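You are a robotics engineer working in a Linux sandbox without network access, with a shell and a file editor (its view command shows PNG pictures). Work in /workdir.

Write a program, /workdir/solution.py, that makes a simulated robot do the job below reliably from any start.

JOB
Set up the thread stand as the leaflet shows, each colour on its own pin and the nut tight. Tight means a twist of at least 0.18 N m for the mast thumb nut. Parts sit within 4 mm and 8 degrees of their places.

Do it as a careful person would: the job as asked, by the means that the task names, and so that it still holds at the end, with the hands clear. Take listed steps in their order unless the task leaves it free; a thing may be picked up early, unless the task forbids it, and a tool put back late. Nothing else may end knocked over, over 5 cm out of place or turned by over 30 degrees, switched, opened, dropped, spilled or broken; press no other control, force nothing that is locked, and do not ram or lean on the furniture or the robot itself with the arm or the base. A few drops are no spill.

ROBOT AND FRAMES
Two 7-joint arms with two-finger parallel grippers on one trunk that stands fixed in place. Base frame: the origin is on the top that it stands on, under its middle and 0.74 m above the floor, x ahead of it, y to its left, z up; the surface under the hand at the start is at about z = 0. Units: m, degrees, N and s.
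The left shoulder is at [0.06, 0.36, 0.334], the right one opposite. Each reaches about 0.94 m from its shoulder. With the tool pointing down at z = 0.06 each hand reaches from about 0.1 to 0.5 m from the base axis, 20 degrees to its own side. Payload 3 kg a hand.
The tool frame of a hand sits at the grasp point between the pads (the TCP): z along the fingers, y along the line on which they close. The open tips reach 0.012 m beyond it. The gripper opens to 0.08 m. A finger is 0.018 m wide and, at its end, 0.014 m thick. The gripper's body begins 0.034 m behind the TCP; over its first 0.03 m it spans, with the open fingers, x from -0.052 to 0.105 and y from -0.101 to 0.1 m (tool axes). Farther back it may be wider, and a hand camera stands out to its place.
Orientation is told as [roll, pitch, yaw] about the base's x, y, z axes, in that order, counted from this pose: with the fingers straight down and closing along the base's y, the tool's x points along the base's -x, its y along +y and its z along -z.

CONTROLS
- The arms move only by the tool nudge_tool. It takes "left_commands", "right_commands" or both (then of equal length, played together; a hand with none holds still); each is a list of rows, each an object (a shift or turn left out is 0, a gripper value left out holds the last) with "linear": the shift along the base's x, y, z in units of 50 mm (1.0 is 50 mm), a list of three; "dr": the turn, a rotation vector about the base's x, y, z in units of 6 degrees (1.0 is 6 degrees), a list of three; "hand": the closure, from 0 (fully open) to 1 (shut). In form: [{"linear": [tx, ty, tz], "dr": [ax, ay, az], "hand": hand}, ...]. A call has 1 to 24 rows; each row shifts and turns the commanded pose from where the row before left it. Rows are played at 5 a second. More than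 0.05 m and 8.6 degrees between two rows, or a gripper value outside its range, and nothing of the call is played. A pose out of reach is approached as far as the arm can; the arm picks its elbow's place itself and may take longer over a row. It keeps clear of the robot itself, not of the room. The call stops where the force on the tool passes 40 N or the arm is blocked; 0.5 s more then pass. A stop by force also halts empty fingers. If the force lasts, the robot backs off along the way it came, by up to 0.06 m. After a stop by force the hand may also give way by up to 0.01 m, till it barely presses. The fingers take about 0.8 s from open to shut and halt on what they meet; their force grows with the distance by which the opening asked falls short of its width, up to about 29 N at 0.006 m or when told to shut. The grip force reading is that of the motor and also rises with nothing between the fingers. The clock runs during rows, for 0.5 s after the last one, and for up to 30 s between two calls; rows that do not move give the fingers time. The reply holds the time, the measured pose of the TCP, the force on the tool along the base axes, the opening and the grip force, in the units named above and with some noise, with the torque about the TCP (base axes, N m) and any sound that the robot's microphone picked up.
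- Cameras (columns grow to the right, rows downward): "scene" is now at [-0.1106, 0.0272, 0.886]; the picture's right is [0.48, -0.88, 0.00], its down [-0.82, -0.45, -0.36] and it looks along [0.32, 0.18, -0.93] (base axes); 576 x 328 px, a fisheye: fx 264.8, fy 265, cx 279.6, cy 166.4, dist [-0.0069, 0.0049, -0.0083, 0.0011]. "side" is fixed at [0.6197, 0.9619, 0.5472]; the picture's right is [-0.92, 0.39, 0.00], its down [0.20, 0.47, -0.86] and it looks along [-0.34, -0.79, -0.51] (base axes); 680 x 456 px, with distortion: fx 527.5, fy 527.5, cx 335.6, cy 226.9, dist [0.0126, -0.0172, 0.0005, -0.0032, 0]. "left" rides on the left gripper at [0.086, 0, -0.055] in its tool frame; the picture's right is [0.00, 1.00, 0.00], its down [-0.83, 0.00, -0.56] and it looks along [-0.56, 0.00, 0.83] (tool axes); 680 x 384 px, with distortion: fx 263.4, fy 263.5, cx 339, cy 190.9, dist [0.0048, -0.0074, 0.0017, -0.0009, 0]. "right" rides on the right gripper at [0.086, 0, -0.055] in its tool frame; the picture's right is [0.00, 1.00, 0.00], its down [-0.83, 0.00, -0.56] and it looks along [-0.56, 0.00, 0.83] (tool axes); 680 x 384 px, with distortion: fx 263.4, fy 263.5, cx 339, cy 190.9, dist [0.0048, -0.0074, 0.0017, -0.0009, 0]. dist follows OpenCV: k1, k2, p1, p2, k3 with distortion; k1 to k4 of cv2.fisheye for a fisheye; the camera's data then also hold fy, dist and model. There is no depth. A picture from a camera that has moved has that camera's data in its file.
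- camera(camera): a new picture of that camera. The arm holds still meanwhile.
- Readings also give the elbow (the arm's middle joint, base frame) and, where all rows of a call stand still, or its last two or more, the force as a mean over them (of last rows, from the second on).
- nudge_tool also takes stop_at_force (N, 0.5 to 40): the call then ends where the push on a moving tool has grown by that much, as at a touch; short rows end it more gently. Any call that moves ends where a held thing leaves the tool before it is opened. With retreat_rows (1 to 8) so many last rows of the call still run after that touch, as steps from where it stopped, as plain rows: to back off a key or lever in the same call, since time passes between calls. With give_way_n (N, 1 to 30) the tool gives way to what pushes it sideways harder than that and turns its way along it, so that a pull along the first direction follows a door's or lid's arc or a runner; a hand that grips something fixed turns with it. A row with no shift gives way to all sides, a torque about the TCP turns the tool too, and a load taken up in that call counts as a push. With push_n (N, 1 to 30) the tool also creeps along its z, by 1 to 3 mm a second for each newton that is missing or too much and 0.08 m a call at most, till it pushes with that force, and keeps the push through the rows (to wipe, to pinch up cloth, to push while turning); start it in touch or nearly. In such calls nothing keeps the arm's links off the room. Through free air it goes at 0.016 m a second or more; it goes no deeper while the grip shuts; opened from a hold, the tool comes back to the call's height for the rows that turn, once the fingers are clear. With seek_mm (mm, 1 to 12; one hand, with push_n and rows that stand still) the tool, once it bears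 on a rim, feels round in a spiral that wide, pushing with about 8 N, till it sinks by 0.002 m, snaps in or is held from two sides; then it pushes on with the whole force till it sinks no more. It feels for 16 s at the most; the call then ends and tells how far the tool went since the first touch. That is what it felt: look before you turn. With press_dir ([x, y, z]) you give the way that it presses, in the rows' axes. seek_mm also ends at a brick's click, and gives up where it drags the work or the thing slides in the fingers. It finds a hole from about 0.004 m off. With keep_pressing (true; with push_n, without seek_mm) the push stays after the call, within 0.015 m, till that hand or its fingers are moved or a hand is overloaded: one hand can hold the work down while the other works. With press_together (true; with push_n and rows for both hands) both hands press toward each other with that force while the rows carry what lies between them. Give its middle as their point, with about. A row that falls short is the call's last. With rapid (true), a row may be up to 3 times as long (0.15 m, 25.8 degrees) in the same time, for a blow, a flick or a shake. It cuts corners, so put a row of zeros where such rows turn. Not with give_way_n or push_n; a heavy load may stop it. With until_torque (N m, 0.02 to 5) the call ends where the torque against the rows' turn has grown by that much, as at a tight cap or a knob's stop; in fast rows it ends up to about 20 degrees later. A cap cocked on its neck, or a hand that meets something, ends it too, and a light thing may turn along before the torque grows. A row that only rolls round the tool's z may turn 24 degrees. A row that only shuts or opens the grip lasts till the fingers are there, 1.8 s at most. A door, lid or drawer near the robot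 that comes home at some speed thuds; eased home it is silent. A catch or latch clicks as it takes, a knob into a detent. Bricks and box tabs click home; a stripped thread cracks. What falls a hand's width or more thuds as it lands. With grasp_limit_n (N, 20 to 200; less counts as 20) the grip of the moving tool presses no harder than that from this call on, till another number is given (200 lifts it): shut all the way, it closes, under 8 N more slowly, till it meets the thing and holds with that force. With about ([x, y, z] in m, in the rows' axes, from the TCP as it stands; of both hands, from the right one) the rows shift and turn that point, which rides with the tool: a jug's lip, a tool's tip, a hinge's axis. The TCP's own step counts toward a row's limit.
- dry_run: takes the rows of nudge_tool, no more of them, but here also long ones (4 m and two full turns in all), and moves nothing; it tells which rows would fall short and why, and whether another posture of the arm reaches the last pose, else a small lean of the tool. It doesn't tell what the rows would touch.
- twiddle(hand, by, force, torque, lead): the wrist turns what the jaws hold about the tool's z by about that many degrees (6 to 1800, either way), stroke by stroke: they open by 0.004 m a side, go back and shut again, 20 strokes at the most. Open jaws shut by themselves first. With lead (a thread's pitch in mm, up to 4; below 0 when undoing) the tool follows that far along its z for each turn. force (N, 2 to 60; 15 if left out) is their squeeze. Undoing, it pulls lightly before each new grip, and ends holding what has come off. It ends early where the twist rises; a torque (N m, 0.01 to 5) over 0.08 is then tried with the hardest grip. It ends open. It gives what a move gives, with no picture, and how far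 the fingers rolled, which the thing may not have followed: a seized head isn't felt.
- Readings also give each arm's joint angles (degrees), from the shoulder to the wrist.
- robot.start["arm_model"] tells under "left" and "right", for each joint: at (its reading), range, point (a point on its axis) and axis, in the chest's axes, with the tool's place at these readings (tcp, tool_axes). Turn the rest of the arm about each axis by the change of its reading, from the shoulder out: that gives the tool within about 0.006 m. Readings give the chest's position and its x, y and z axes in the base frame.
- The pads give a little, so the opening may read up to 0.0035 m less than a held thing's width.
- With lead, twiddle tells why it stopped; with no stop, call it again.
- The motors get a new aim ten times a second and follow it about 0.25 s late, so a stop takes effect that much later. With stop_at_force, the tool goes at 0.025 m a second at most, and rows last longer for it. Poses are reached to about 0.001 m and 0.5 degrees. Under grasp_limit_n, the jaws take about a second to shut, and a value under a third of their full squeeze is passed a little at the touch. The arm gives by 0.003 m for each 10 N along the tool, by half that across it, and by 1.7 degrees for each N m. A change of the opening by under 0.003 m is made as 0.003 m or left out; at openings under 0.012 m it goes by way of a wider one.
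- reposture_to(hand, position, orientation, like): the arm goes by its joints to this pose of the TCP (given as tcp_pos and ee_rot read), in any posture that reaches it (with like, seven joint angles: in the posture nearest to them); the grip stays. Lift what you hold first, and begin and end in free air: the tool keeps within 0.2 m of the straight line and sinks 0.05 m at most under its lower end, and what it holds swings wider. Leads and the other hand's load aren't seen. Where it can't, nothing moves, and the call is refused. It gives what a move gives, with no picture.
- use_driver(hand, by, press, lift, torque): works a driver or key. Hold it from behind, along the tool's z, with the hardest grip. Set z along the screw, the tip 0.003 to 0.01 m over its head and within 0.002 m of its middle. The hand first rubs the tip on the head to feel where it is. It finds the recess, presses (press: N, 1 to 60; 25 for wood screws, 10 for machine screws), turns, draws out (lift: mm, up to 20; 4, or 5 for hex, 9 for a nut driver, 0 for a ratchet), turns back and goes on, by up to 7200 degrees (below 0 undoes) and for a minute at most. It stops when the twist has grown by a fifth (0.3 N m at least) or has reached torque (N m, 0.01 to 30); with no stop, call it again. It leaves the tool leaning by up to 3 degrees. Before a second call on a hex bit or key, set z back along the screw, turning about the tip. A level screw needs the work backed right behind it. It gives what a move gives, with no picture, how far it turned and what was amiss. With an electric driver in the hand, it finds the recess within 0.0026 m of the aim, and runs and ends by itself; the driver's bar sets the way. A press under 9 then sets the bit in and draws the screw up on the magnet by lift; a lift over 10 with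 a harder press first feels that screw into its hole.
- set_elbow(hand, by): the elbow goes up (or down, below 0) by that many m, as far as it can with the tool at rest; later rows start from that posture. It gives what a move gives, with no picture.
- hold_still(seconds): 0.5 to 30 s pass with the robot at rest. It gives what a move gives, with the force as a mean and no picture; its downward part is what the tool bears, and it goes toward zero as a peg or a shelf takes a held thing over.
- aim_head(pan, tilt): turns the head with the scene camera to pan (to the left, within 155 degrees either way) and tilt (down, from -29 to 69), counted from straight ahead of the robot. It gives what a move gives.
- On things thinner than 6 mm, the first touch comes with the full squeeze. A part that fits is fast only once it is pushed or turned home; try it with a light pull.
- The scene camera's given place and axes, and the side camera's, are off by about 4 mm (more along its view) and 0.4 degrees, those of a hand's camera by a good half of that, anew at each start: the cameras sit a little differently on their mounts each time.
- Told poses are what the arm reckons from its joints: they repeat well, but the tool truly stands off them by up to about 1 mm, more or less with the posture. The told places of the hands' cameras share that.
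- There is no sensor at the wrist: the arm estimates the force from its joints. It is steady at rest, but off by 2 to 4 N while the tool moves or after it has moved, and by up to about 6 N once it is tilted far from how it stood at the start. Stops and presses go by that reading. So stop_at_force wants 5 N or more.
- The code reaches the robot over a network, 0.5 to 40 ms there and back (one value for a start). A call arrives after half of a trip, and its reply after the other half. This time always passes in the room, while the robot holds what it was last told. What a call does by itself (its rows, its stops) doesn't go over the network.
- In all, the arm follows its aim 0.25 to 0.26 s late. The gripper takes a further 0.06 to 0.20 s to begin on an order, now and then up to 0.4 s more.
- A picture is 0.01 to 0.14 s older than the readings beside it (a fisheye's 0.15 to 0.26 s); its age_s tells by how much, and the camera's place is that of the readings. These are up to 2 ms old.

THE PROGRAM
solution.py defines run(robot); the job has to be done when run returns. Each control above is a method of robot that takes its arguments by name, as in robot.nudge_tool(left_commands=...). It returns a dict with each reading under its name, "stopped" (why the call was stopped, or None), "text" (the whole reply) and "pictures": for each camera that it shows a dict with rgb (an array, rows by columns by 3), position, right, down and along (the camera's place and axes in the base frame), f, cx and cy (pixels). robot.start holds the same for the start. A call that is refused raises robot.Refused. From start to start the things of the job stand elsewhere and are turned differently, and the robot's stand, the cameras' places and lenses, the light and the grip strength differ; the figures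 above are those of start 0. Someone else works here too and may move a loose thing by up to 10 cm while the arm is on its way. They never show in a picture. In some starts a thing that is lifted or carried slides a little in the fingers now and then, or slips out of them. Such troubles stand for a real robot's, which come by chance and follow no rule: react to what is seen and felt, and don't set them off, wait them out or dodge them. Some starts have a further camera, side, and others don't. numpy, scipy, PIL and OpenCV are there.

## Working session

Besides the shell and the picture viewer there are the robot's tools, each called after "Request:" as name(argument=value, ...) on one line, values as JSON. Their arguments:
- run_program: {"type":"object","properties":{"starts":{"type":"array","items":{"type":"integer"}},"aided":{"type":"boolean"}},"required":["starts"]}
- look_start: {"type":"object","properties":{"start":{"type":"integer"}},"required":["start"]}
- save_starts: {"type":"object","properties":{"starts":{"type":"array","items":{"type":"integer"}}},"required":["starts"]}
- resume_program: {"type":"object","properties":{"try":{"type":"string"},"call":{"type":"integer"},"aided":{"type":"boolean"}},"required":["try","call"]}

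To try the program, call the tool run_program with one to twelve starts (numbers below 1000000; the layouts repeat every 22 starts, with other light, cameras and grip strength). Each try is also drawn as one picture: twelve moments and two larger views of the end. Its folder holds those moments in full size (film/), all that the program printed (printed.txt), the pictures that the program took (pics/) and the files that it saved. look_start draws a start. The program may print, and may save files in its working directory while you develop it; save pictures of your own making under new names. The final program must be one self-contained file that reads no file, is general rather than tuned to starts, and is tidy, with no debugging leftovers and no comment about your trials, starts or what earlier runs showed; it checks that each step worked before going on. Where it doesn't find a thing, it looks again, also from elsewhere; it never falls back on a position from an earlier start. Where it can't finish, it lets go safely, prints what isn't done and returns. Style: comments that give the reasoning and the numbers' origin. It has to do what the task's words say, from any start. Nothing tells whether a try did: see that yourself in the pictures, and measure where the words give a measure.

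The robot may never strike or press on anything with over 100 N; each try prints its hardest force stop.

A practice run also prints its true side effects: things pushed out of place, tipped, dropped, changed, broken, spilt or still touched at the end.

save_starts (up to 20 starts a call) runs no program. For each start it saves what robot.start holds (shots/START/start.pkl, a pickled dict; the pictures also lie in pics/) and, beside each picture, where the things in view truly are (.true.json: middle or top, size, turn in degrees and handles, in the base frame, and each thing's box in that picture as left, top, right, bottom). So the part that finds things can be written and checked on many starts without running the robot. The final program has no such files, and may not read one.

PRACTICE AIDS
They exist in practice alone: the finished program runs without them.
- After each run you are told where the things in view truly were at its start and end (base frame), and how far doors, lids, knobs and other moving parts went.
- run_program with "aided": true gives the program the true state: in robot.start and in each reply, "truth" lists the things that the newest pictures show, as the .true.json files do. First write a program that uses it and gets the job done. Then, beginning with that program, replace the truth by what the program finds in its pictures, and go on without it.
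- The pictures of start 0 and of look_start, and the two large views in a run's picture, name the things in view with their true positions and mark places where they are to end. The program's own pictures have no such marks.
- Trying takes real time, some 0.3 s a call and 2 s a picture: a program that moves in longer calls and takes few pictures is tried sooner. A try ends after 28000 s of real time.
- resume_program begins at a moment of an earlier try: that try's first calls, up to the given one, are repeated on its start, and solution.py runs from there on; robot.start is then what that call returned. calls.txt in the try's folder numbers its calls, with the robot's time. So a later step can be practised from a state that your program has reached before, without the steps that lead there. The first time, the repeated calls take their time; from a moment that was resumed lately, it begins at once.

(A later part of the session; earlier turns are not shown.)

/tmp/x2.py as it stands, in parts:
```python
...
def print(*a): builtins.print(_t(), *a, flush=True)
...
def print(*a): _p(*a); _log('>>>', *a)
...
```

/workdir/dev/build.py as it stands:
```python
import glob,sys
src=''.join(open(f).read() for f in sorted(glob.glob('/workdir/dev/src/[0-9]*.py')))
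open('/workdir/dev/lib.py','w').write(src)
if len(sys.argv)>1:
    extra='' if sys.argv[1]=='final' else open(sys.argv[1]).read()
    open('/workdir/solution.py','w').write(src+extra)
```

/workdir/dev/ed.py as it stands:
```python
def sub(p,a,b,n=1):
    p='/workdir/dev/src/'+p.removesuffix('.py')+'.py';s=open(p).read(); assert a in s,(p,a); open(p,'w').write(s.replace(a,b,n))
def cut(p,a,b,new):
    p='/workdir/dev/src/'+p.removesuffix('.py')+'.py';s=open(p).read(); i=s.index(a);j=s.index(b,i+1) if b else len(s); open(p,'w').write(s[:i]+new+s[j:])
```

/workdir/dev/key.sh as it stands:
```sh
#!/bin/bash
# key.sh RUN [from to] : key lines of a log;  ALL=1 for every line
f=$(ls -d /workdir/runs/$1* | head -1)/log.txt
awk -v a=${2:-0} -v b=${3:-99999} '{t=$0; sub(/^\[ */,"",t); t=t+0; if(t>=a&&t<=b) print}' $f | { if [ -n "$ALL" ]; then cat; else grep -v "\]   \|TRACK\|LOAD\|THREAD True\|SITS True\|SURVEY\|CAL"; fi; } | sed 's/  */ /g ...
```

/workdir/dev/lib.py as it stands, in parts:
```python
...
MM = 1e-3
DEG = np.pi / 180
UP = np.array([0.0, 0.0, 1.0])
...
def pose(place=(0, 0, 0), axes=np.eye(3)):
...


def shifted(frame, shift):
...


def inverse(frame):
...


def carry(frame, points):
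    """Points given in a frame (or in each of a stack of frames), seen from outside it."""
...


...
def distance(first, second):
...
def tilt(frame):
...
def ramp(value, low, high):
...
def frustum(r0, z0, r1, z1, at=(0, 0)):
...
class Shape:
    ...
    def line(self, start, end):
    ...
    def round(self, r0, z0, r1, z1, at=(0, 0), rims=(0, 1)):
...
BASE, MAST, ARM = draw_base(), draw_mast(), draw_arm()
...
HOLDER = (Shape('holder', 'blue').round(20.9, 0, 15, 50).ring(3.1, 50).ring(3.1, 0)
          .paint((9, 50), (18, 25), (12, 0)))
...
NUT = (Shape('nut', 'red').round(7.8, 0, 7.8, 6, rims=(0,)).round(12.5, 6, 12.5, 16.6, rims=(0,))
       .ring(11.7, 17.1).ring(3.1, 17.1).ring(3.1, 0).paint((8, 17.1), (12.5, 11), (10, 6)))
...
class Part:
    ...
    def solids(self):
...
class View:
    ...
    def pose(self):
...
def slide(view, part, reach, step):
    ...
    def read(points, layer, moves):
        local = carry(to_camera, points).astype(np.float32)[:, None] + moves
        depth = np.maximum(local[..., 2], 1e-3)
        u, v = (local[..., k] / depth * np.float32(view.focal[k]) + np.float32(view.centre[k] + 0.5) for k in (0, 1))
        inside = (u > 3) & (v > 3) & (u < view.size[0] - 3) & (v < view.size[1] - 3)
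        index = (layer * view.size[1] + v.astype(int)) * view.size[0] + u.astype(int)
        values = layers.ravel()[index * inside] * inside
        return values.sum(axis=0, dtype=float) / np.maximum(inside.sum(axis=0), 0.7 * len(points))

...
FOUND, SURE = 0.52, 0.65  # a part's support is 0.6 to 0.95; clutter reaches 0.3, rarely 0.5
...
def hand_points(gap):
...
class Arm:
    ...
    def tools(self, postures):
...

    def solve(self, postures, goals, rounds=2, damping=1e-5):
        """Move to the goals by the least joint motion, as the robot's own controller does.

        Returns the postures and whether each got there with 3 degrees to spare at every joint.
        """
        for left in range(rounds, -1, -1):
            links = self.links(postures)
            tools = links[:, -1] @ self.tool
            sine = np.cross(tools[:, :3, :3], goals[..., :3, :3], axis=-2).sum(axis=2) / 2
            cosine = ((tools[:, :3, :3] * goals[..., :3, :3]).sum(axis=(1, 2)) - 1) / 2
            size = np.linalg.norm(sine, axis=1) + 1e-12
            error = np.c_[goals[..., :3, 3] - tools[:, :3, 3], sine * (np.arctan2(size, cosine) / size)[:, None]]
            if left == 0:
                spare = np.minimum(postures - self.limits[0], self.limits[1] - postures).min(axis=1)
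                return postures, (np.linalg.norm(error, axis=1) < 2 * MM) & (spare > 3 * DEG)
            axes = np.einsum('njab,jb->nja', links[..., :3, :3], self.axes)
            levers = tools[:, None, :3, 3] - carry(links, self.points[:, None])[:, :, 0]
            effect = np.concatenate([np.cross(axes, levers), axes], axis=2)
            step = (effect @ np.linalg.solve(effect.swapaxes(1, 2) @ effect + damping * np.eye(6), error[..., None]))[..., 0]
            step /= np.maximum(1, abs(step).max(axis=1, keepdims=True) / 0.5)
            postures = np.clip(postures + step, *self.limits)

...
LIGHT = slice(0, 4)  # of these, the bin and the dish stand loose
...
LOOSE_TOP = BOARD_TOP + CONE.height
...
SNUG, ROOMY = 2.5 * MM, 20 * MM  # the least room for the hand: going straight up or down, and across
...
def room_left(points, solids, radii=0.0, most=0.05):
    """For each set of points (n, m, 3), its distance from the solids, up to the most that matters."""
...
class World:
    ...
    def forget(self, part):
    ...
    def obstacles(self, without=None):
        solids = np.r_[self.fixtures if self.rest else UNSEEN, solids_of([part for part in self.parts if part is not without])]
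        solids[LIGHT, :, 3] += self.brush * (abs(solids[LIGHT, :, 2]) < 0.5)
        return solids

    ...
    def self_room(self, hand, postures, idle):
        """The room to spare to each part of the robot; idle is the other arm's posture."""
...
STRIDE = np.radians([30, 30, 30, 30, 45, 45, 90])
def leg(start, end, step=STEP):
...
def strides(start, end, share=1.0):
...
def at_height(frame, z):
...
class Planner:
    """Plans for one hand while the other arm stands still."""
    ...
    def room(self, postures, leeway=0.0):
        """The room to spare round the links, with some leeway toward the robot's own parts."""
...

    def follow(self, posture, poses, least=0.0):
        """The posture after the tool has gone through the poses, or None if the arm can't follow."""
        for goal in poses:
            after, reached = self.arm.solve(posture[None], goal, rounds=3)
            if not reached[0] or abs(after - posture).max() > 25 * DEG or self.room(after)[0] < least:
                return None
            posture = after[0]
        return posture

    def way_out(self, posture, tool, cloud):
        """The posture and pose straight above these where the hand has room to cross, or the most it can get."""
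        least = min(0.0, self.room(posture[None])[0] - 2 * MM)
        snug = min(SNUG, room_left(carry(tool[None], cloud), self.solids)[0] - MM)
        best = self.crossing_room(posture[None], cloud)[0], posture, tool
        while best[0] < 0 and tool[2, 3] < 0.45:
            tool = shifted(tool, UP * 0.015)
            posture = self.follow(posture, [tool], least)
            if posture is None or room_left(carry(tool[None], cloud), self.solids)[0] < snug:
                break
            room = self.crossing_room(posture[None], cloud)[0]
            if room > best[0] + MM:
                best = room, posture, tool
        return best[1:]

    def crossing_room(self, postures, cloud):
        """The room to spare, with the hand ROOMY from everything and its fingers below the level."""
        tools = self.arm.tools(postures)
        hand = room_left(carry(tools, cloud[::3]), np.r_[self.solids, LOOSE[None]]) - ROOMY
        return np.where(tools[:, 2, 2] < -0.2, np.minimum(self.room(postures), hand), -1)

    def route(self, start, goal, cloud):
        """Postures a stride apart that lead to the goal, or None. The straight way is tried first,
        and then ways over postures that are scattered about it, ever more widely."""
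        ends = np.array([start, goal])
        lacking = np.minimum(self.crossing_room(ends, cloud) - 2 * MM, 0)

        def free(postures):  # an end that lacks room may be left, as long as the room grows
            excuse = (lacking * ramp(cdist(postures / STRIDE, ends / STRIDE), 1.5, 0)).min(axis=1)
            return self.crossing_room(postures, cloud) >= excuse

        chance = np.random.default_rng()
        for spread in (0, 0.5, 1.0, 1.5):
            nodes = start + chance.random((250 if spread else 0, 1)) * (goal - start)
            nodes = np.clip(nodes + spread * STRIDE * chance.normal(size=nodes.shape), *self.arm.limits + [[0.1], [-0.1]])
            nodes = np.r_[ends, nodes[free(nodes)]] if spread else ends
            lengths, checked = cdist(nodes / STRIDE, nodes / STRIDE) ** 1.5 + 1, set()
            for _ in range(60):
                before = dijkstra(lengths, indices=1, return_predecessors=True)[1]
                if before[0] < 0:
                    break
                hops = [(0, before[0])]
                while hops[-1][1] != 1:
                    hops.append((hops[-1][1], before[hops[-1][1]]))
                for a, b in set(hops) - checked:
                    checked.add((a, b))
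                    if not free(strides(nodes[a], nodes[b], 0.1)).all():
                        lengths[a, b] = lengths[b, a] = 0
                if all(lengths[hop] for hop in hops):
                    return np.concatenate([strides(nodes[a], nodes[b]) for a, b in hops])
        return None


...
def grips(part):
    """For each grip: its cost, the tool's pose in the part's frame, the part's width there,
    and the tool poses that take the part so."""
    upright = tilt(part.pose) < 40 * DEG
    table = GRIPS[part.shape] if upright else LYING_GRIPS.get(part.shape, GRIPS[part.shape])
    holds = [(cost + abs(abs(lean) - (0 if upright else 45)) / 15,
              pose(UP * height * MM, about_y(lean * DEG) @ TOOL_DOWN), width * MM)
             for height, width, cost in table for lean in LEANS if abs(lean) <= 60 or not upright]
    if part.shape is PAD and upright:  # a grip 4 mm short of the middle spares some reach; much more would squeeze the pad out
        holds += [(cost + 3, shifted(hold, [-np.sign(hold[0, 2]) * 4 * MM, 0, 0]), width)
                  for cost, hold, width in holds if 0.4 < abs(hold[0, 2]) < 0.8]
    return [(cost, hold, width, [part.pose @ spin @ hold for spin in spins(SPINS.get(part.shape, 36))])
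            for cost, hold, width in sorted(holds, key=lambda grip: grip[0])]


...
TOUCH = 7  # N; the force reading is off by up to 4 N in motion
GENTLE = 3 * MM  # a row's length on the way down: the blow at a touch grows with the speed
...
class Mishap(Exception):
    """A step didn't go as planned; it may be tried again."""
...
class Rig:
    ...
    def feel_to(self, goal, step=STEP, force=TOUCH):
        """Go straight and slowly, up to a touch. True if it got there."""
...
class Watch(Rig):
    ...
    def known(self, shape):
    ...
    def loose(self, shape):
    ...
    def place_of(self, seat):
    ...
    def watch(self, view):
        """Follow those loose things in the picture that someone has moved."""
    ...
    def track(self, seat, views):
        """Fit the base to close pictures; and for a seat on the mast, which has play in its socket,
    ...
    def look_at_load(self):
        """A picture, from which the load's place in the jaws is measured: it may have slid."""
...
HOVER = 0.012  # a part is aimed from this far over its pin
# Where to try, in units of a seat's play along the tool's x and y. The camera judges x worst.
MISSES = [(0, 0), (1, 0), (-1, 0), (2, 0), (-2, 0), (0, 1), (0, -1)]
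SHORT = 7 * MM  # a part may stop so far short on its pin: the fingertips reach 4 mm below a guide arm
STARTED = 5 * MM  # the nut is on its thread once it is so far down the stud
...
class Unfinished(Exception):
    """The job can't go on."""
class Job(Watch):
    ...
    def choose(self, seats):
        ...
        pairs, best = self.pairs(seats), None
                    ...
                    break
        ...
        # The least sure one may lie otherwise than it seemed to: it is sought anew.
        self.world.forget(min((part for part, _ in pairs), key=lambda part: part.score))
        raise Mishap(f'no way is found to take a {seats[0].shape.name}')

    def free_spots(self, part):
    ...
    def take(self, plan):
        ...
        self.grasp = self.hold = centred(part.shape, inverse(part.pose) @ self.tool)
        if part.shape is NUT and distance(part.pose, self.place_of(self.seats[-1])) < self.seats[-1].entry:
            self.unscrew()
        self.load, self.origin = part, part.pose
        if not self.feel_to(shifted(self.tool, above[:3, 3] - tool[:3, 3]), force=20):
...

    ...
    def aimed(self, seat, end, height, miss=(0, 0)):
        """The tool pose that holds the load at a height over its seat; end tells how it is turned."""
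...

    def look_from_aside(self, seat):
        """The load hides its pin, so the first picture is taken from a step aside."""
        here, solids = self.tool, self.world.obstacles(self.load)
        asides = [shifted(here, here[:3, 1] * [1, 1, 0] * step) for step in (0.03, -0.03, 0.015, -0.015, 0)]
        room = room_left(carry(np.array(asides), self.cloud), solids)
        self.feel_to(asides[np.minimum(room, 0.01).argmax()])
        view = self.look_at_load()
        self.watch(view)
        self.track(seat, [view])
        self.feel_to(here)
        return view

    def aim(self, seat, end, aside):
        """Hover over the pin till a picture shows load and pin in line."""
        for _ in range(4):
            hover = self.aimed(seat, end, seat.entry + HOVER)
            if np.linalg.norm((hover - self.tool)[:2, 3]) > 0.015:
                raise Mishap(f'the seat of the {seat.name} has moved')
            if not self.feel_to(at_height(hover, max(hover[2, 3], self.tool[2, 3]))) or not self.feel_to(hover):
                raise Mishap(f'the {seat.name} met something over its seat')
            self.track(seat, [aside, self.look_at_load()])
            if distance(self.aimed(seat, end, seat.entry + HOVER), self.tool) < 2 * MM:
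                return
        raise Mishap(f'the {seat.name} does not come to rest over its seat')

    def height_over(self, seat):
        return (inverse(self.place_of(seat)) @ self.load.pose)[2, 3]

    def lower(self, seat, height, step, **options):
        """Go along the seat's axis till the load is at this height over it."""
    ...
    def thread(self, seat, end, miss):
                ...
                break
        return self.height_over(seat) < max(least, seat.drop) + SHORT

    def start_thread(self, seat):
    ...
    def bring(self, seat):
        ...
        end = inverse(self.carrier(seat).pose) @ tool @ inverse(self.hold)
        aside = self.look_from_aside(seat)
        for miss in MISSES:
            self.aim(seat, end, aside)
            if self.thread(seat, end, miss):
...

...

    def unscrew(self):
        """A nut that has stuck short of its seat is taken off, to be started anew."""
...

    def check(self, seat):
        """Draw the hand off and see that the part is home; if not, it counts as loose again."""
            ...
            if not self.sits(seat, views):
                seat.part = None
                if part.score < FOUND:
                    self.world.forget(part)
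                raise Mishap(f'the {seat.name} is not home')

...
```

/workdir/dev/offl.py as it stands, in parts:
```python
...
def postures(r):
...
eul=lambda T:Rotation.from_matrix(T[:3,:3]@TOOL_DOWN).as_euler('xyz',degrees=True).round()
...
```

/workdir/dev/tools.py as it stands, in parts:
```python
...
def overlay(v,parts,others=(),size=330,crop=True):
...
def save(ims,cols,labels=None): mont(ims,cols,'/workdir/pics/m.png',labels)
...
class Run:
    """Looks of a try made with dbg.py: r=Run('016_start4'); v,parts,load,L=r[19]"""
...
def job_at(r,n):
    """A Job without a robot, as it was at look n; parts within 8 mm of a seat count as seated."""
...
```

```bash
cd /workdir/dev; export OMP_NUM_THREADS=1; cat > /tmp/a.py <<'EOF'
exec(open('offl.py').read())
r=Run('037_start133')
j=job_at(r,65)
Ps=postures(r)
arm=j.world.arms['right']
# find posture at tcp (412.8,-284,161.2)
for i,(h,q,idle,gap,what) in enumerate(Ps):
    if h=='right':
        T=arm.tools(q[None])[0]
        if np.linalg.norm(T[:3,3]*1e3-[412.8,-284,161.2])<3 and gap<.04: k=i
q0=Ps[k][1];q1=Ps[k+1][1];idle=Ps[k][2]
like=q0+np.radians([26,13,7,-24,3,-11,-18])
print(np.degrees(q0),np.degrees(q1),np.degrees(like))
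mast=j.known(MAST)[0]
cloud=hand_points(.0355)
for name,q in (('like',like),('real',q1)):
    path=np.linspace(q0,q,21)
    T=arm.tools(path)
    rm=room_left(carry(T,cloud),mast.solids())
    print(name)
    for t,a in zip(T,rm): print('  ',t[:3,3]*1e3,eul(t),round(a*1e3))
T0=arm.tools(q0[None])[0];T1=arm.tools(q1[None])[0]
print('cartesian',(room_left(carry(leg(T0,T1,.015),cloud),mast.solids())*1e3).round())
EOF
PYTHONPATH=$PYTHONPATH:. python3 /tmp/a.py; grep -c "err [5-9]\.\|err [1-9][0-9]" ../runs/03[67]*/log.txt; grep -c "repos" ../runs/03[67]*/log.txt
```

```text
[ 21.7 -13.  -10.5 162.9  -5.4  30.  116.1] [ 38.1  -0.3   5.6 139.4  -2.6  18.3  98. ] [ 47.7   0.   -3.5 138.9  -2.4  19.   98.1]
like
   [ 412.8 -283.9  161.7] [   0.   -0. -100.] 19
   [ 420.9 -272.   166. ] [  1.  -0. -98.] 8
   [ 428.5 -259.6  170.3] [  2.   0. -95.] -4
   [ 435.5 -246.7  174.7] [  3.   1. -93.] 0
   [ 442.1 -233.3  179.1] [  4.   1. -90.] -3
   [ 448.1 -219.3  183.6] [  5.   1. -88.] 2
   [ 453.5 -204.9  188.1] [  7.   1. -86.] 6
   [ 458.3 -190.1  192.7] [  8.   1. -83.] 8
   [ 462.5 -174.9  197.3] [  9.   2. -81.] 14
   [ 466.  -159.3  202. ] [ 10.   2. -78.] 28
   [ 468.9 -143.3  206.7] [ 11.   2. -76.] 35
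   [ 471.1 -127.1  211.5] [ 12.   2. -73.] 49
   [ 472.7 -110.5  216.3] [ 13.   2. -71.] 50
   [473.5 -93.7 221.2] [ 14.   2. -69.] 50
   [473.6 -76.7 226.1] [ 15.   2. -66.] 50
   [472.9 -59.4 231. ] [ 17.   2. -64.] 50
   [471.5 -42.  236. ] [ 18.   2. -61.] 50
   [469.4 -24.5 241. ] [ 19.   2. -59.] 50
   [466.5  -6.9 246.1] [ 20.   2. -56.] 50
   [462.8  10.7 251.2] [ 21.   2. -54.] 50
   [458.4  28.4 256.3] [ 22.   1. -51.] 50
real
   [ 412.8 -283.9  161.7] [   0.   -0. -100.] 19
   [ 421.  -272.5  166.1] [  1.  -0. -98.] 8
   [ 428.7 -260.5  170.5] [  2.   0. -95.] -4
   [ 435.9 -248.   174.9] [  4.   0. -93.] 0
   [ 442.6 -234.9  179.4] [  5.   1. -90.] -3
   [ 448.7 -221.3  183.9] [  6.   1. -88.] 0
   [ 454.2 -207.2  188.5] [  7.   1. -86.] 7
   [ 459.1 -192.6  193.1] [  8.   1. -83.] 8
   [ 463.4 -177.6  197.8] [  9.   1. -81.] 13
   [ 467.1 -162.2  202.5] [ 10.   1. -78.] 25
   [ 470.1 -146.4  207.2] [ 11.   1. -76.] 32
   [ 472.4 -130.3  212. ] [ 13.   1. -74.] 47
   [ 474.  -113.9  216.8] [ 14.   1. -71.] 50
   [475.  -97.2 221.7] [ 15.   1. -69.] 50
   [475.2 -80.3 226.6] [ 16.   2. -66.] 50
   [474.6 -63.1 231.5] [ 17.   2. -64.] 50
   [473.4 -45.8 236.5] [ 18.   2. -61.] 50
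   [471.3 -28.4 241.6] [ 19.   1. -59.] 50
   [468.6 -10.9 246.7] [ 20.   1. -57.] 50
   [465.1   6.7 251.8] [ 21.   1. -54.] 50
   [460.9  24.2 257. ] [ 23.   1. -52.] 50
cartesian [ 7. -2. -0.  1.  5. 18. 28. 28. 31. 40. 49. 50. 50. 50. 50. 50. 50. 50. 50. 50. 50. 50.]
../runs/036_start132/log.txt:16
../runs/036_start150/log.txt:9
../runs/037_start133/log.txt:22
../runs/037_start134/log.txt:13
../runs/036_start132/log.txt:185
../runs/036_start150/log.txt:218
../runs/037_start133/log.txt:729
../runs/037_start134/log.txt:507
```

```bash
cd /workdir/dev; export OMP_NUM_THREADS=1; cat >> /tmp/a.py <<'EOF'
print('-----')
v,parts,load,l=r[66]
hold=l['hold'];cloud=np.r_[hand_points(.0355),carry(inverse(hold),HOLDER.bulk)]
hd=min(j.known(HOLDER),key=lambda p:np.linalg.norm(p.pose[:2,3]-[.413,-.284]))
PL=Planner(j.world,'right',idle,hd)
print('LOOSE_TOP',LOOSE_TOP,'crossing',PL.crossing_room(q0[None],cloud)*1e3,'room',PL.room(q0[None])*1e3)
q,T=PL.way_out(q0,T0,cloud);print(T[:3,3]*1e3)
t=T0;qq=q0
for i in range(8):
    t=shifted(t,UP*.015);qq,ok=arm.solve(qq[None],t,rounds=3);qq=qq[0]
    print(t[2,3],ok,np.degrees(qq).round(),PL.room(qq[None])*1e3,PL.crossing_room(qq[None],cloud)*1e3,room_left(carry(t[None],cloud),PL.solids)*1e3,j.world.self_room('right',qq[None],idle)[:,0]*1e3)
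print((PL.crossing_room(strides(q0,like,.1),cloud)*1e3).round())
EOF
PYTHONPATH=$PYTHONPATH:. python3 /tmp/a.py | sed -n '/-----/,$p'; ALL=1 W=200 ./key.sh 037_start133 505 516;  ALL=1 W=200 ./key.sh 037_start133 560 568
```

```text
-----
LOOSE_TOP 0.126 crossing [-22.] room [19.4]
[ 412.8 -283.9  161.7]
0.17673665976859476 [False] [ 22. -16. -10. 162.  -6.  33. 116.] [31.3] [-7.] [21.2] [129.  451.1 493.4  52. ]
0.19173665976859477 [False] [ 21. -18. -10. 162.  -6.  36. 117.] [45.] [1.4] [21.2] [132.2 452.6 491.4  52. ]
0.2067366597685948 [False] [ 21. -21. -10. 161.  -6.  39. 117.] [45.] [7.] [25.8] [136.2 454.3 489.5  52. ]
0.2217366597685948 [False] [ 21. -23. -10. 160.  -6.  42. 117.] [45.] [7.3] [27.3] [140.7 456.2 487.8  52. ]
0.23673665976859481 [False] [ 21. -25.  -9. 159.  -6.  45. 117.] [45.] [11.8] [31.5] [144.7 458.5 485.8  52. ]
0.25173665976859483 [False] [ 21. -27.  -9. 158.  -6.  48. 117.] [45.] [18.1] [32.2] [149.1 461.  482.6  52. ]
0.26673665976859484 [False] [ 21. -29.  -9. 157.  -6.  51. 117.] [45.] [24.2] [43.] [154.  463.7 479.6  52. ]
0.28173665976859485 [False] [ 21. -30.  -9. 156.  -6.  54. 117.] [45.] [24.2] [44.2] [159.4 466.8 476.9  52. ]
[-20. -18. -13.   8.  25.  30.  30.  30.  30.]
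[ 509.7 102 c252 p55] nudge r 5.4s [ 419.5 -111.6 160.1] [ 0.1 -0.3 70. ] F[ 1.3 -0.2 -0.1] gap 35.5 stop_at_force=20 
[ 509.7 102 c252 p55] TOOK holder [ 419.5 -111.3 123.2] tilt 0.1 yaw 0.1 s0.73 gap 35.5 lean 0
[ 511.0 102 c253 p55] nudge r 1.3s [ 419.7 -112. 189.8] [ 0.1 -0.2 70. ] F[0.9 0.3 0.2] gap 35.5 
[ 512.8 102 c254 p55] repos r 1.8s [297.2 -7.8 184.9] [ 0. -0.5 89.8] F[ 0.4 -1.9 0.8] gap 35.5 dq [14. -1. 8. 3. 1. -1. 1.] err 3.3 rooms [183. 215. 310. 52.] 
[ 515.7 102 c255 p55] nudge r 2.9s [265.8 -7.4 184.8] [ 0. -0.5 89.8] F[ 1.1 -1.3 0.1] gap 35.5 stop_at_force=7 
[ 515.7 102 c256 p56] look 56
[ 515.7 102 c256 p56] LOAD 56 0.76 hold [ 0.2 -0.3 37.3] [ 0.6 -0.4 0. ] moved [-0.2 -0.1 0.5] 
[ 515.7 102 c256 p56] TRACK [56] base [354.5 51.1 0.8] tilt 0.1 yaw -0.0 s0.85 | 
[ 562.8 106 c278 p60] nudge r 5.4s [ 483.6 -104.4 159.7] [ 0.2 -0.1 20.4] F[ 0.9 -1.5 -0.5] gap 36.3 stop_at_force=20 
[ 562.8 106 c278 p60] TOOK holder [ 484.3 -104.1 123.6] tilt 0.0 yaw 0.0 s0.75 gap 36.3 lean 0
[ 564.3 106 c279 p60] nudge r 1.5s [ 483.5 -104.4 189.7] [ 0.2 -0.1 20.5] F[ 0.4 -2. 0.1] gap 36.3 
[ 565.9 106 c280 p60] repos r 1.6s [411.6 108.5 184.6] [ 0.1 -0.2 50.7] F[ 0.1 -2. 0.5] gap 36.3 dq [ -5. 13. 27. -19. -3. 5. -6.] err 1.0 rooms [251. 174. 254. 52.] 
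```

```bash
cd /workdir/dev; export OMP_NUM_THREADS=1; python3 - <<'EOF'
from ed import *
sub('5_arm','''    def solve(self, postures, goals, rounds=2, damping=1e-5):
        """Move to the goals by the least joint motion, as the robot's own controller does.

        Returns the postures and whether each got there with 3 degrees to spare at every joint.
        """''','''    def solve(self, postures, goals, rounds=2, damping=1e-5, to_spare=3 * DEG):
        """Move to the goals by the least joint motion, as the robot's own controller does.

        Returns the postures and whether each got there with an angle to spare at every joint.
        """''')
sub('5_arm','(spare > 3 * DEG)','(spare >= to_spare)')
cut('6_room','    def follow(self','    def route(self','''    def way_out(self, posture, tool, cloud):
        """The posture and pose straight above these where the hand has room to cross, or the most it can get."""
        least = min(0.0, self.room(posture[None])[0] - 2 * MM)
        snug = min(SNUG, room_left(carry(tool[None], cloud), self.solids)[0] - MM)
        best = self.lacking_room(posture[None], cloud).sum(), posture, tool
        while best[0] < 0 and tool[2, 3] < 0.45:
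            tool = shifted(tool, UP * 0.015)
            after, reached = self.arm.solve(posture[None], tool, rounds=6, to_spare=0)
            if (not reached[0] or abs(after - posture).max() > 25 * DEG or self.room(after)[0] < least
                    or room_left(carry(tool[None], cloud), self.solids)[0] < snug):
                break
            posture, room = after[0], self.lacking_room(after, cloud).sum()
            if room > best[0] + MM or room == 0:
                best = room, posture, tool
        return best[1:]

    def lacking_room(self, postures, cloud):
        """For each posture, the room that is lacking (as 0 or less) round the links, round the hand,
        and over what might be loose. The fingers have to point below the level."""
        tools = self.arm.tools(postures)
        points = carry(tools, cloud[::3])
        rooms = np.c_[self.room(postures), room_left(points, self.solids) - ROOMY, points[..., 2].min(axis=1) - LOOSE_TOP - ROOMY]
        return np.where(tools[:, 2, 2, None] < -0.2, np.minimum(rooms, 0), -1)

''')
sub('6_room','''        lacking = np.minimum(self.crossing_room(ends, cloud) - 2 * MM, 0)

        def free(postures):  # an end that lacks room may be left, as long as the room grows
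            excuse = (lacking * ramp(cdist(postures / STRIDE, ends / STRIDE), 1.5, 0)).min(axis=1)
            return self.crossing_room(postures, cloud) >= excuse
''','''        lacking = self.lacking_room(ends, cloud)
        spacing = 0.04 if lacking[:, 1].any() else 0.1  # of a stride: the hand can't pass through a thing unnoticed

        def free(postures):  # an end that lacks room may be left, as long as that room grows
            nearness = ramp(cdist(postures / STRIDE, ends / STRIDE), 1.5, 0)
            return (self.lacking_room(postures, cloud) >= ((lacking - 2 * MM) * nearness[..., None]).min(axis=1)).all(axis=1)
''')
sub('6_room','strides(nodes[a], nodes[b], 0.1)','strides(nodes[a], nodes[b], spacing)')
EOF
grep -n "crossing_room\|\.follow(" src/*.py *.py | grep -v "^lib.py"; python3 build.py; python3 lint.py lib.py
cat > /tmp/b.py <<'EOF'
from tools import *
r=Run('037_start134')
ims=[];lab=[]
for n in (99,100,126,127):
    v,parts,load,l=r[n]
    v2,parts2,_,_=r[n+1]
    ps=[p for p in parts2 if p.shape in (MAST,BASE)]
    im=overlay(v,ps,[p for p in parts if p.shape not in (MAST,BASE)],crop=False)
    ims.append(cv2.resize(im[:,100:580],None,fx=2,fy=2));lab.append(str(n))
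save(ims,2,lab)
EOF
PYTHONPATH=$PYTHONPATH:. python3 /tmp/b.py
```

```text
unused: ['heading']
attrs never set: set() | methods never called: []
```

View /workdir/pics/m.png

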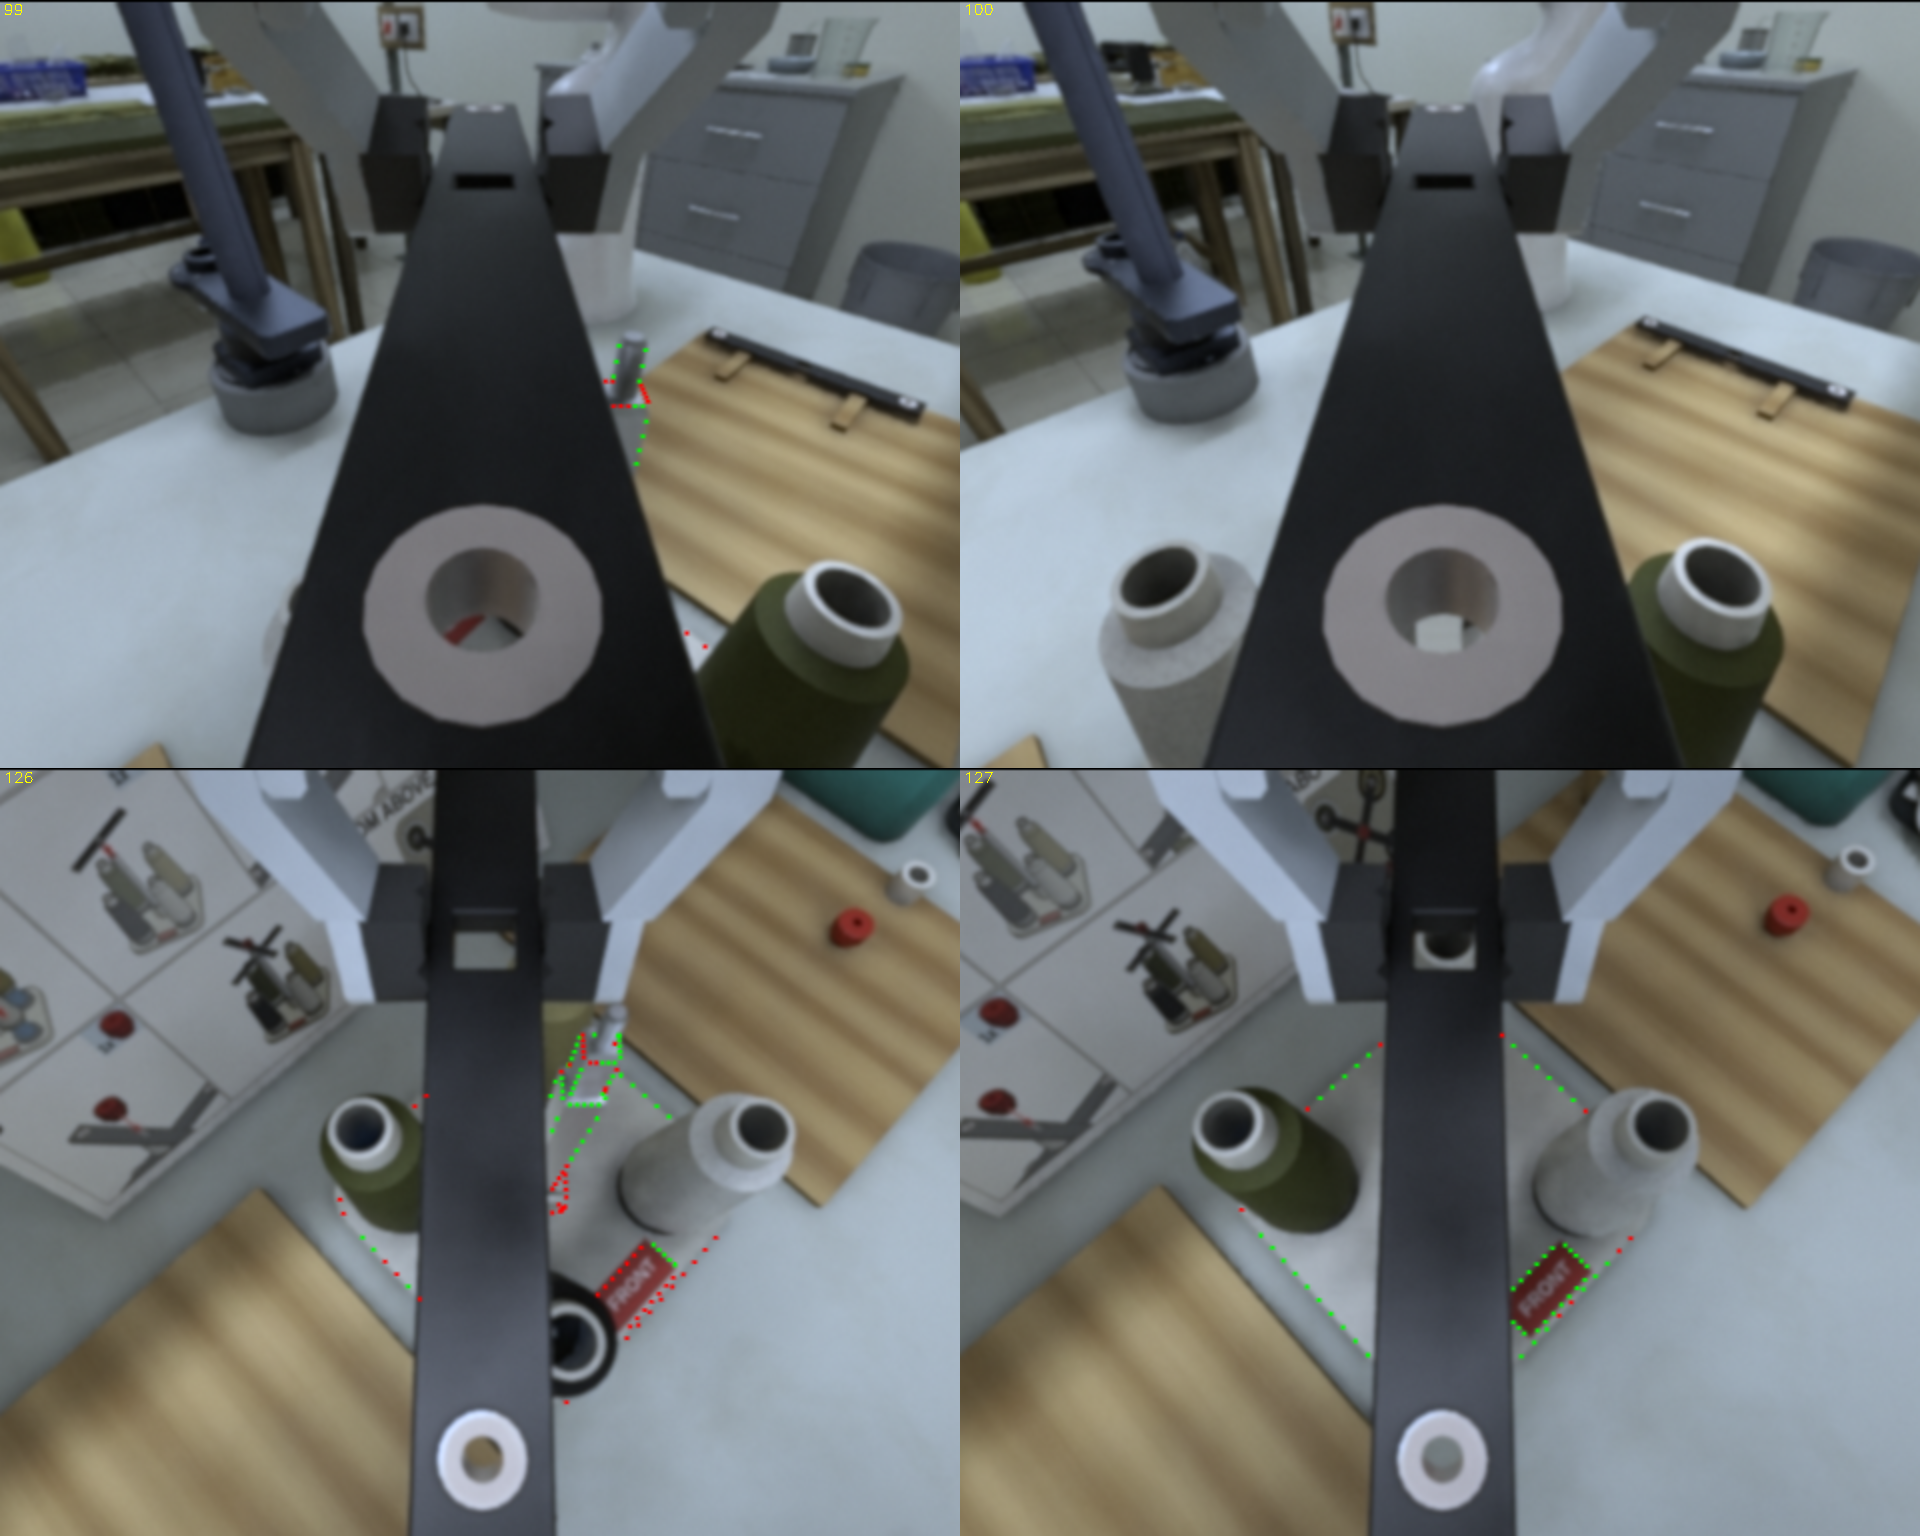

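```bash
cd /workdir/dev; ALL=1 W=330 ./key.sh 037_start134 1385 1616 | grep -v "TRACK\|LOAD\|look" | cut -c1-330
```

```text
[1385.0 177 c751 p142] hold_ l 1.7s [356.8 -49.4 251.9] [ 0.2 -1.1 45.2] F[ 0.4 -1.8 0.2] gap 24.2 seconds=1.2 
[1389.5 177 c752 p142] nudge l 4.5s [357.3 -49.3 252. ] [ 0.2 -1.3 165.6] F[-0.7 0. 4.1] gap 24.2 push_n=5 
[1390.9 177 c753 p142] nudge l 1.4s [357.1 -48.9 260.4] [ 0.3 -1.2 165.6] F[ 0.2 -1.7 -1.3] gap 24.2 stop_at_force=7 
[1395.4 177 c754 p142] nudge l 4.5s [357. -49.3 260.5] [ 0.2 -1.3 45.3] F[ 0.1 -0.1 0.2] gap 24.2 
[1395.4 177 c754 p142] THREAD False height 24.0 entry 14
[1395.4 177 c754 p142] >>> The nut has met the rim of its seat.
[1396.5 177 c755 p142] nudge l 1.1s [356.1 -49.5 262.5] [ 0.2 -1.3 45.1] F[ 0.4 -0.2 -0.7] gap 24.2 stop_at_force=7 
[1397.6 177 c756 p142] nudge l 1.1s [356.9 -48.2 262.2] [ 0.2 -1.3 45.6] F[ 0.1 -0.4 -0.3] gap 24.2 stop_at_force=7 
[1399.2 177 c758 p143] nudge l 1.6s [354.9 -49.4 253.6] [-0.1 -1.7 45.1] F[ 0.6 -0.6 0.4] gap 24.2 stop_at_force=7 
[1400.9 177 c759 p143] nudge l 1.7s [354.9 -49.6 245.8] [-0.1 -1.7 45.1] F[ 0.9 -0.4 0.3] gap 24.2 stop_at_force=7 
[1405.5 177 c760 p143] nudge l 4.6s [355. -50. 242.6] [ 0. -1.5 164.9] F[-0.8 0.1 3.8] gap 24.2 push_n=5 
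[1405.5 177 c760 p143] THREAD True height 6.0 entry 14
[1406.8 177 c761 p143] nudge l 1.3s [354.8 -49.6 241.1] [ 0. -1.6 164.9] F[-0.1 -0.9 0.8] gap 36.1 
[1407.9 177 c762 p143] nudge l 1.1s [356.3 -49.8 242.4] [ 0. -1.5 164.9] F[-0.7 -1.1 -0.1] gap 36.1 stop_at_force=7 
[1469.9 177 c763 p143] twidd l 62.0s [356.3 -49.8 240.4] [ 0.3 -1.5 124.8] F[-0.1 -1.1 0.3] gap 38.5 hand=left by=1800 lead=1.0 torque=0.3 
[1531.6 177 c764 p143] twidd l 61.7s [356.2 -49.3 237.5] [ 0.4 -1.7 124.8] F[-0.6 -0.6 0.1] gap 38.5 hand=left by=1800 lead=1.0 torque=0.3 
[1563.5 177 c765 p143] twidd l 31.9s [356.1 -48.6 236.8] [ -0.6 0.6 -109.4] F[ 1. -1.3 -0.1] gap 38.0 hand=left by=1800 lead=1.0 torque=0.3 the twist at the wrist rose to the torque asked for
[1564.8 177 c766 p143] nudge l 1.3s [356.1 -48.6 236.7] [ -0.6 0.6 -109.4] F[ 0.9 -1.1 -0.1] gap 49.9 
[1566.8 177 c767 p143] nudge l 2.0s [355.7 -48.5 261.7] [ -0.6 0.6 -109.4] F[-0.1 -1.2 -2.3] gap 49.9 stop_at_force=12 
[1566.8 177 c768 p144] SITS True [144] nut [356.1 -50.5 221.2] tilt 0.1 yaw 44.9 s0.84 off [ 0.3 0.4 -0.2] 
[1568.0 177 c769 p144] nudge l 1.2s [355.7 -48.6 276.5] [ -0.6 0.6 -109.4] F[ 0.3 -1.5 -2.2] gap 49.9 
[1570.5 177 c770 p144] repos l 2.5s [343.7 -62. 314.1] [ 0. 0.3 -34.6] F[ 0. -0.4 -2.1] gap 49.9 dq [ 4. -3. -6. -3. -2. 5. -75.] err 2.2 rooms [257. 175. 217. 52.] 
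[1572.9 177 c771 p144] repos l 2.4s [328. -73.6 348.2] [-0.1 0. 39.9] F[ 0.8 -0.3 -0.3] gap 49.9 dq [ 7. -3. -8. -3. -3. 5. -75.] err 2.8 rooms [264. 159. 195. 52.] 
[1574.9 177 c773 p145] repos l 2.0s [333.8 -44.6 351.7] [ 0.7 -0.9 -9.9] F[ 0.2 -1.6 0.3] gap 49.9 dq [-16. -3. 18. 4. 3. -0. 50.] err 1.4 rooms [262. 174. 198. 52.] 
[1576.8 177 c774 p145] repos l 1.9s [337.4 -17.6 348.6] [ 0.1 -0.2 -60.2] F[-0.7 -2.3 -0.2] gap 49.9 dq [-18. -2. 19. 4. 3. -0. 50.] err 2.0 rooms [254. 195. 221. 52.] 
[1576.8 177 c775 p146] SITS True [144, 145, 146] nut [356.5 -50.4 220.4] tilt 0.2 yaw 45.0 s0.84 off [0.2 0.3 0.4] 
[1576.8 177 c775 p146] >>> Once more: the nut is not home.
[1576.8 178 c775 p146] PLAN left nut [356.5 -50.4 220.4] tilt 0.2 yaw 45.0 s0.84 -> nut cost 2.2
[1578.5 178 c776 p146] nudge l 1.7s [337.4 -17.6 348.6] [ 0.1 -0.2 -60. ] F[-0.8 -2.2 -0.3] gap 35.9 
[1581.0 178 c777 p146] repos l 2.5s [356.6 -50. 270.9] [ 0.1 0.1 -135.1] F[-0.8 -0.8 0. ] gap 35.9 dq [ -3. 12. 2. -1. 1. -11. 74.] err 1.3 rooms [254. 213. 233. 52.] 
[1582.8 178 c779 p147] nudge l 1.8s [357. -50.1 261.3] [ 0.1 0.1 -135. ] F[-0.6 -0.9 0.6] gap 35.9 stop_at_force=7 
[1585.6 178 c781 p148] nudge l 2.8s [355.8 -51. 236. ] [ 0.1 0.1 -135. ] F[-0.9 -1.4 0.9] gap 35.9 stop_at_force=7 
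[1587.1 178 c782 p148] nudge l 1.5s [355.8 -51. 236.1] [ 0.1 0.1 -135. ] F[-1. -1.5 1.1] gap 24.2 
[1603.4 178 c783 p148] twidd l 16.3s [355.7 -51. 240.8] [ 0.7 -0.1 35.4] F[-0.1 -0.8 -3.4] gap 24.2 hand=left by=-1800 lead=-1.0 force=40 it has come off its thread and is still held
[1605.7 178 c784 p148] nudge l 2.3s [355.7 -50.7 275.8] [ 0.7 -0.1 35.4] F[-0.1 -0.9 -4.3] gap 24.2 stop_at_force=20 
[1605.7 178 c784 p148] TOOK nut [355.3 -50.8 260.3] tilt 0.6 yaw -144.6 s0.78 gap 24.2 lean 0
[1606.8 178 c785 p148] repos l 1.1s [357.1 -49.8 271.7] [ 0.1 -0.3 44.9] F[ 0.5 -0.8 -1.8] gap 24.2 dq [ -2. 0. 3. 1. 0. -1. -10.] err 3.0 rooms [256. 184. 233. 52.] 
[1608.9 178 c786 p148] nudge l 2.1s [335.8 -29.2 271.5] [ 0.1 -0.3 44.8] F[-0.6 -1.4 -1.3] gap 24.2 stop_at_force=7 
[1608.9 178 c787 p149] >>> Once more: the guide arm is not where it was.
[1610.0 178 c788 p149] repos l 1.1s [354.4 -45.5 269.3] [-0.4 -1.7 46.6] F[-1.5 -0.6 -1. ] gap 24.2 dq [-4. 4. 4. -4. 2. -0. -3.] err 4.3 rooms [254. 184. 234. 52.] 
[1612.1 178 c789 p149] nudge l 2.1s [332. -24.1 269.3] [-0.4 -1.7 46.7] F[ 0.6 -1.6 -1.3] gap 24.2 stop_at_force=7 
[1612.1 179 c790 p150] >>> Once more: the guide arm is not where it was.
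[1613.3 179 c791 p150] repos l 1.2s [354.7 -41.3 268.8] [-0.4 -1.7 50.3] F[-0.7 0. -0.5] gap 24.2 dq [-4. 5. 5. -5. 1. 1. -3.] err 4.7 rooms [253. 187. 238. 52.] 
[1615.4 179 c792 p150] nudge l 2.1s [331. -22.5 268.9] [-0.4 -1.7 50.2] F[ 0.4 -2.2 -1.2] gap 24.2 stop_at_force=7 
[1615.4 179 c793 p151] >>> Once more: the guide arm is not where it was.
```

```bash
cd /workdir/dev; export OMP_NUM_THREADS=1; grep -n "0.7 \* len" src/*.py; python3 - <<'EOF'
from ed import *
sub('9b_job','''        if part.shape is NUT and distance(part.pose, self.place_of(self.seats[-1])) < self.seats[-1].entry:
            self.unscrew()
''','')
cut('9b_job','    def unscrew(self','    def check(self','')
sub('9b_job','''                seat.part = None
                if part.score < FOUND:''','''                seat.part = None
                if seat.shape is NUT and (self.tight or distance(part.pose, place) < seat.entry - STARTED):
                    raise Unfinished('the nut has stuck on its thread')  # a pull at it would draw the mast out
                if part.score < FOUND:''')
cut('9b_job','    def look_from_aside(self','    def height_over(self','''    def look_from_aside(self, seat):
        """The load hides its pin, so the first picture is taken from a step aside. The mast's top
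        is too small to tell its distance by one picture: it is seen from either side."""
        here, solids, views = self.tool, self.world.obstacles(self.load), []
        for steps in [(0.04, 0.02), (-0.04, -0.02)] if seat.carrier is MAST else [(0.03, -0.03, 0.015, -0.015)]:
            asides = [shifted(here, here[:3, 1] * [1, 1, 0] * step) for step in (*steps, 0)]
            room = room_left(carry(np.array(asides), self.cloud), solids)
            self.feel_to(asides[np.minimum(room, 0.01).argmax()])
            views.append(self.look_at_load())
        self.watch(views[-1])
        self.track(seat, views)
        self.feel_to(here)
        return views

    def aim(self, seat, end, asides):
        """Hover over the pin till a picture shows load and pin in line."""
        for _ in range(4):
            hover = self.aimed(seat, end, seat.entry + HOVER)
            if np.linalg.norm((hover - self.tool)[:2, 3]) > 0.015:
                raise Mishap(f'the seat of the {seat.name} has moved')
            if not self.feel_to(at_height(hover, max(hover[2, 3], self.tool[2, 3]))) or not self.feel_to(hover):
                raise Mishap(f'the {seat.name} met something over its seat')
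            self.track(seat, [*asides, self.look_at_load()])
            if distance(self.aimed(seat, end, seat.entry + HOVER), self.tool) < 2 * MM:
                return
        raise Mishap(f'the {seat.name} does not come to rest over its seat')

''')
sub('9b_job','''        aside = self.look_from_aside(seat)
        for miss in MISSES:
            self.aim(seat, end, aside)''','''        asides = self.look_from_aside(seat)
        for miss in MISSES:
            self.aim(seat, end, asides)''')
sub('9b_job','''        return self.height_over(seat) < max(least, seat.drop) + SHORT
''','''        enough = max(least, seat.drop) + SHORT
        for dodge in DODGES if seat.carrier is MAST else ():  # it may have passed the stud and stand on the tenon
            if enough < self.height_over(seat) < seat.entry - 5 * MM:
                self.feel_to(self.aimed(seat, end, self.height_over(seat) + 2 * MM, miss + dodge))
                self.lower(seat, least - MM, GENTLE, stop_at_force=TOUCH)
        return self.height_over(seat) < enough
''')
sub('9b_job','''MISSES = [(0, 0), (1, 0), (-1, 0), (2, 0), (-2, 0), (0, 1), (0, -1)]
''','''MISSES = np.array([(0, 0), (1, 0), (-1, 0), (0, 1), (0, -1), (2, 0), (-2, 0)])
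DODGES = 0.7 * np.array([(1, 0), (-1, 0), (0, 1), (0, -1), (1, 1), (-1, -1), (1, -1), (-1, 1)])
''')
sub('9b_job','''        self.world.forget(min((part for part, _ in pairs), key=lambda part: part.score))
        raise Mishap(f'no way is found to take a {seats[0].shape.name}')''','''        self.world.forget(min((part for part, _ in pairs), key=lambda part: part.score))
        self.tried[seats[0].shape] += 1
        raise (Mishap if self.tried[seats[0].shape] < 4 else Unfinished)(f'no way is found to take a {seats[0].shape.name}')''')
sub('7_grips','''    holds = [(cost + abs(abs(lean) - (0 if upright else 45)) / 15,
''','''    blind = part.shape is ARM  # a camera that leans down to a guide arm sees nothing beyond it
    holds = [(cost + abs(abs(lean) - (0 if upright else 45)) / 15 + 1.5 * (blind and lean < 0),
''')
sub('6_room','''        solids[LIGHT, :, 3] +=''','''        mast = self.lost.get(MAST)
        if mast and mast.pose[2, 3] < 0.06 and tilt(mast.pose) < 20 * DEG:  # it may still stand thereabouts
            solids = np.r_[solids, [frustum(0.1, 0, 0.1, mast.pose[2, 3] + MAST.height, mast.pose[:2, 3])]]
        solids[LIGHT, :, 3] +=''')
EOF
sed -i 's/np.maximum(inside.sum(axis=0), 0.7 \* len(points))/np.maximum(inside.sum(axis=0), max(1, 0.7 * len(points)))/' src/*.py
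python3 build.py; python3 lint.py lib.py; grep -n "def frustum" -A12 src/1_geom.py; python3 build.py dbg.py
```

```text
src/3_vision.py:147:        return values.sum(axis=0, dtype=float) / np.maximum(inside.sum(axis=0), 0.7 * len(points))
unused: ['heading']
attrs never set: set() | methods never called: []
103:def frustum(r0, z0, r1, z1, at=(0, 0)):
104-    angles = np.arange(SIDES) * 2 * np.pi / SIDES
105-    inset = np.cos(np.pi / SIDES)  # inscribed, so that it never hides its own outline
106-    slope = inset * (r1 - r0) / (z1 - z0)
107-    normals = np.c_[np.cos(angles), np.sin(angles), np.full(SIDES, -slope)]
108-    sides = np.c_[normals, slope * z0 - inset * r0 - normals[:, :2] @ at] / np.hypot(1, slope)
109-    return np.r_[sides, [[0, 0, 1, -z1], [0, 0, -1, z0]]]
110-
111-
112-def box(low, high):
113-    planes = np.r_[np.c_[np.eye(3), -np.array(high)], np.c_[-np.eye(3), low]]
114-    return np.resize(planes, (SIDES + 2, 4))
115-
```

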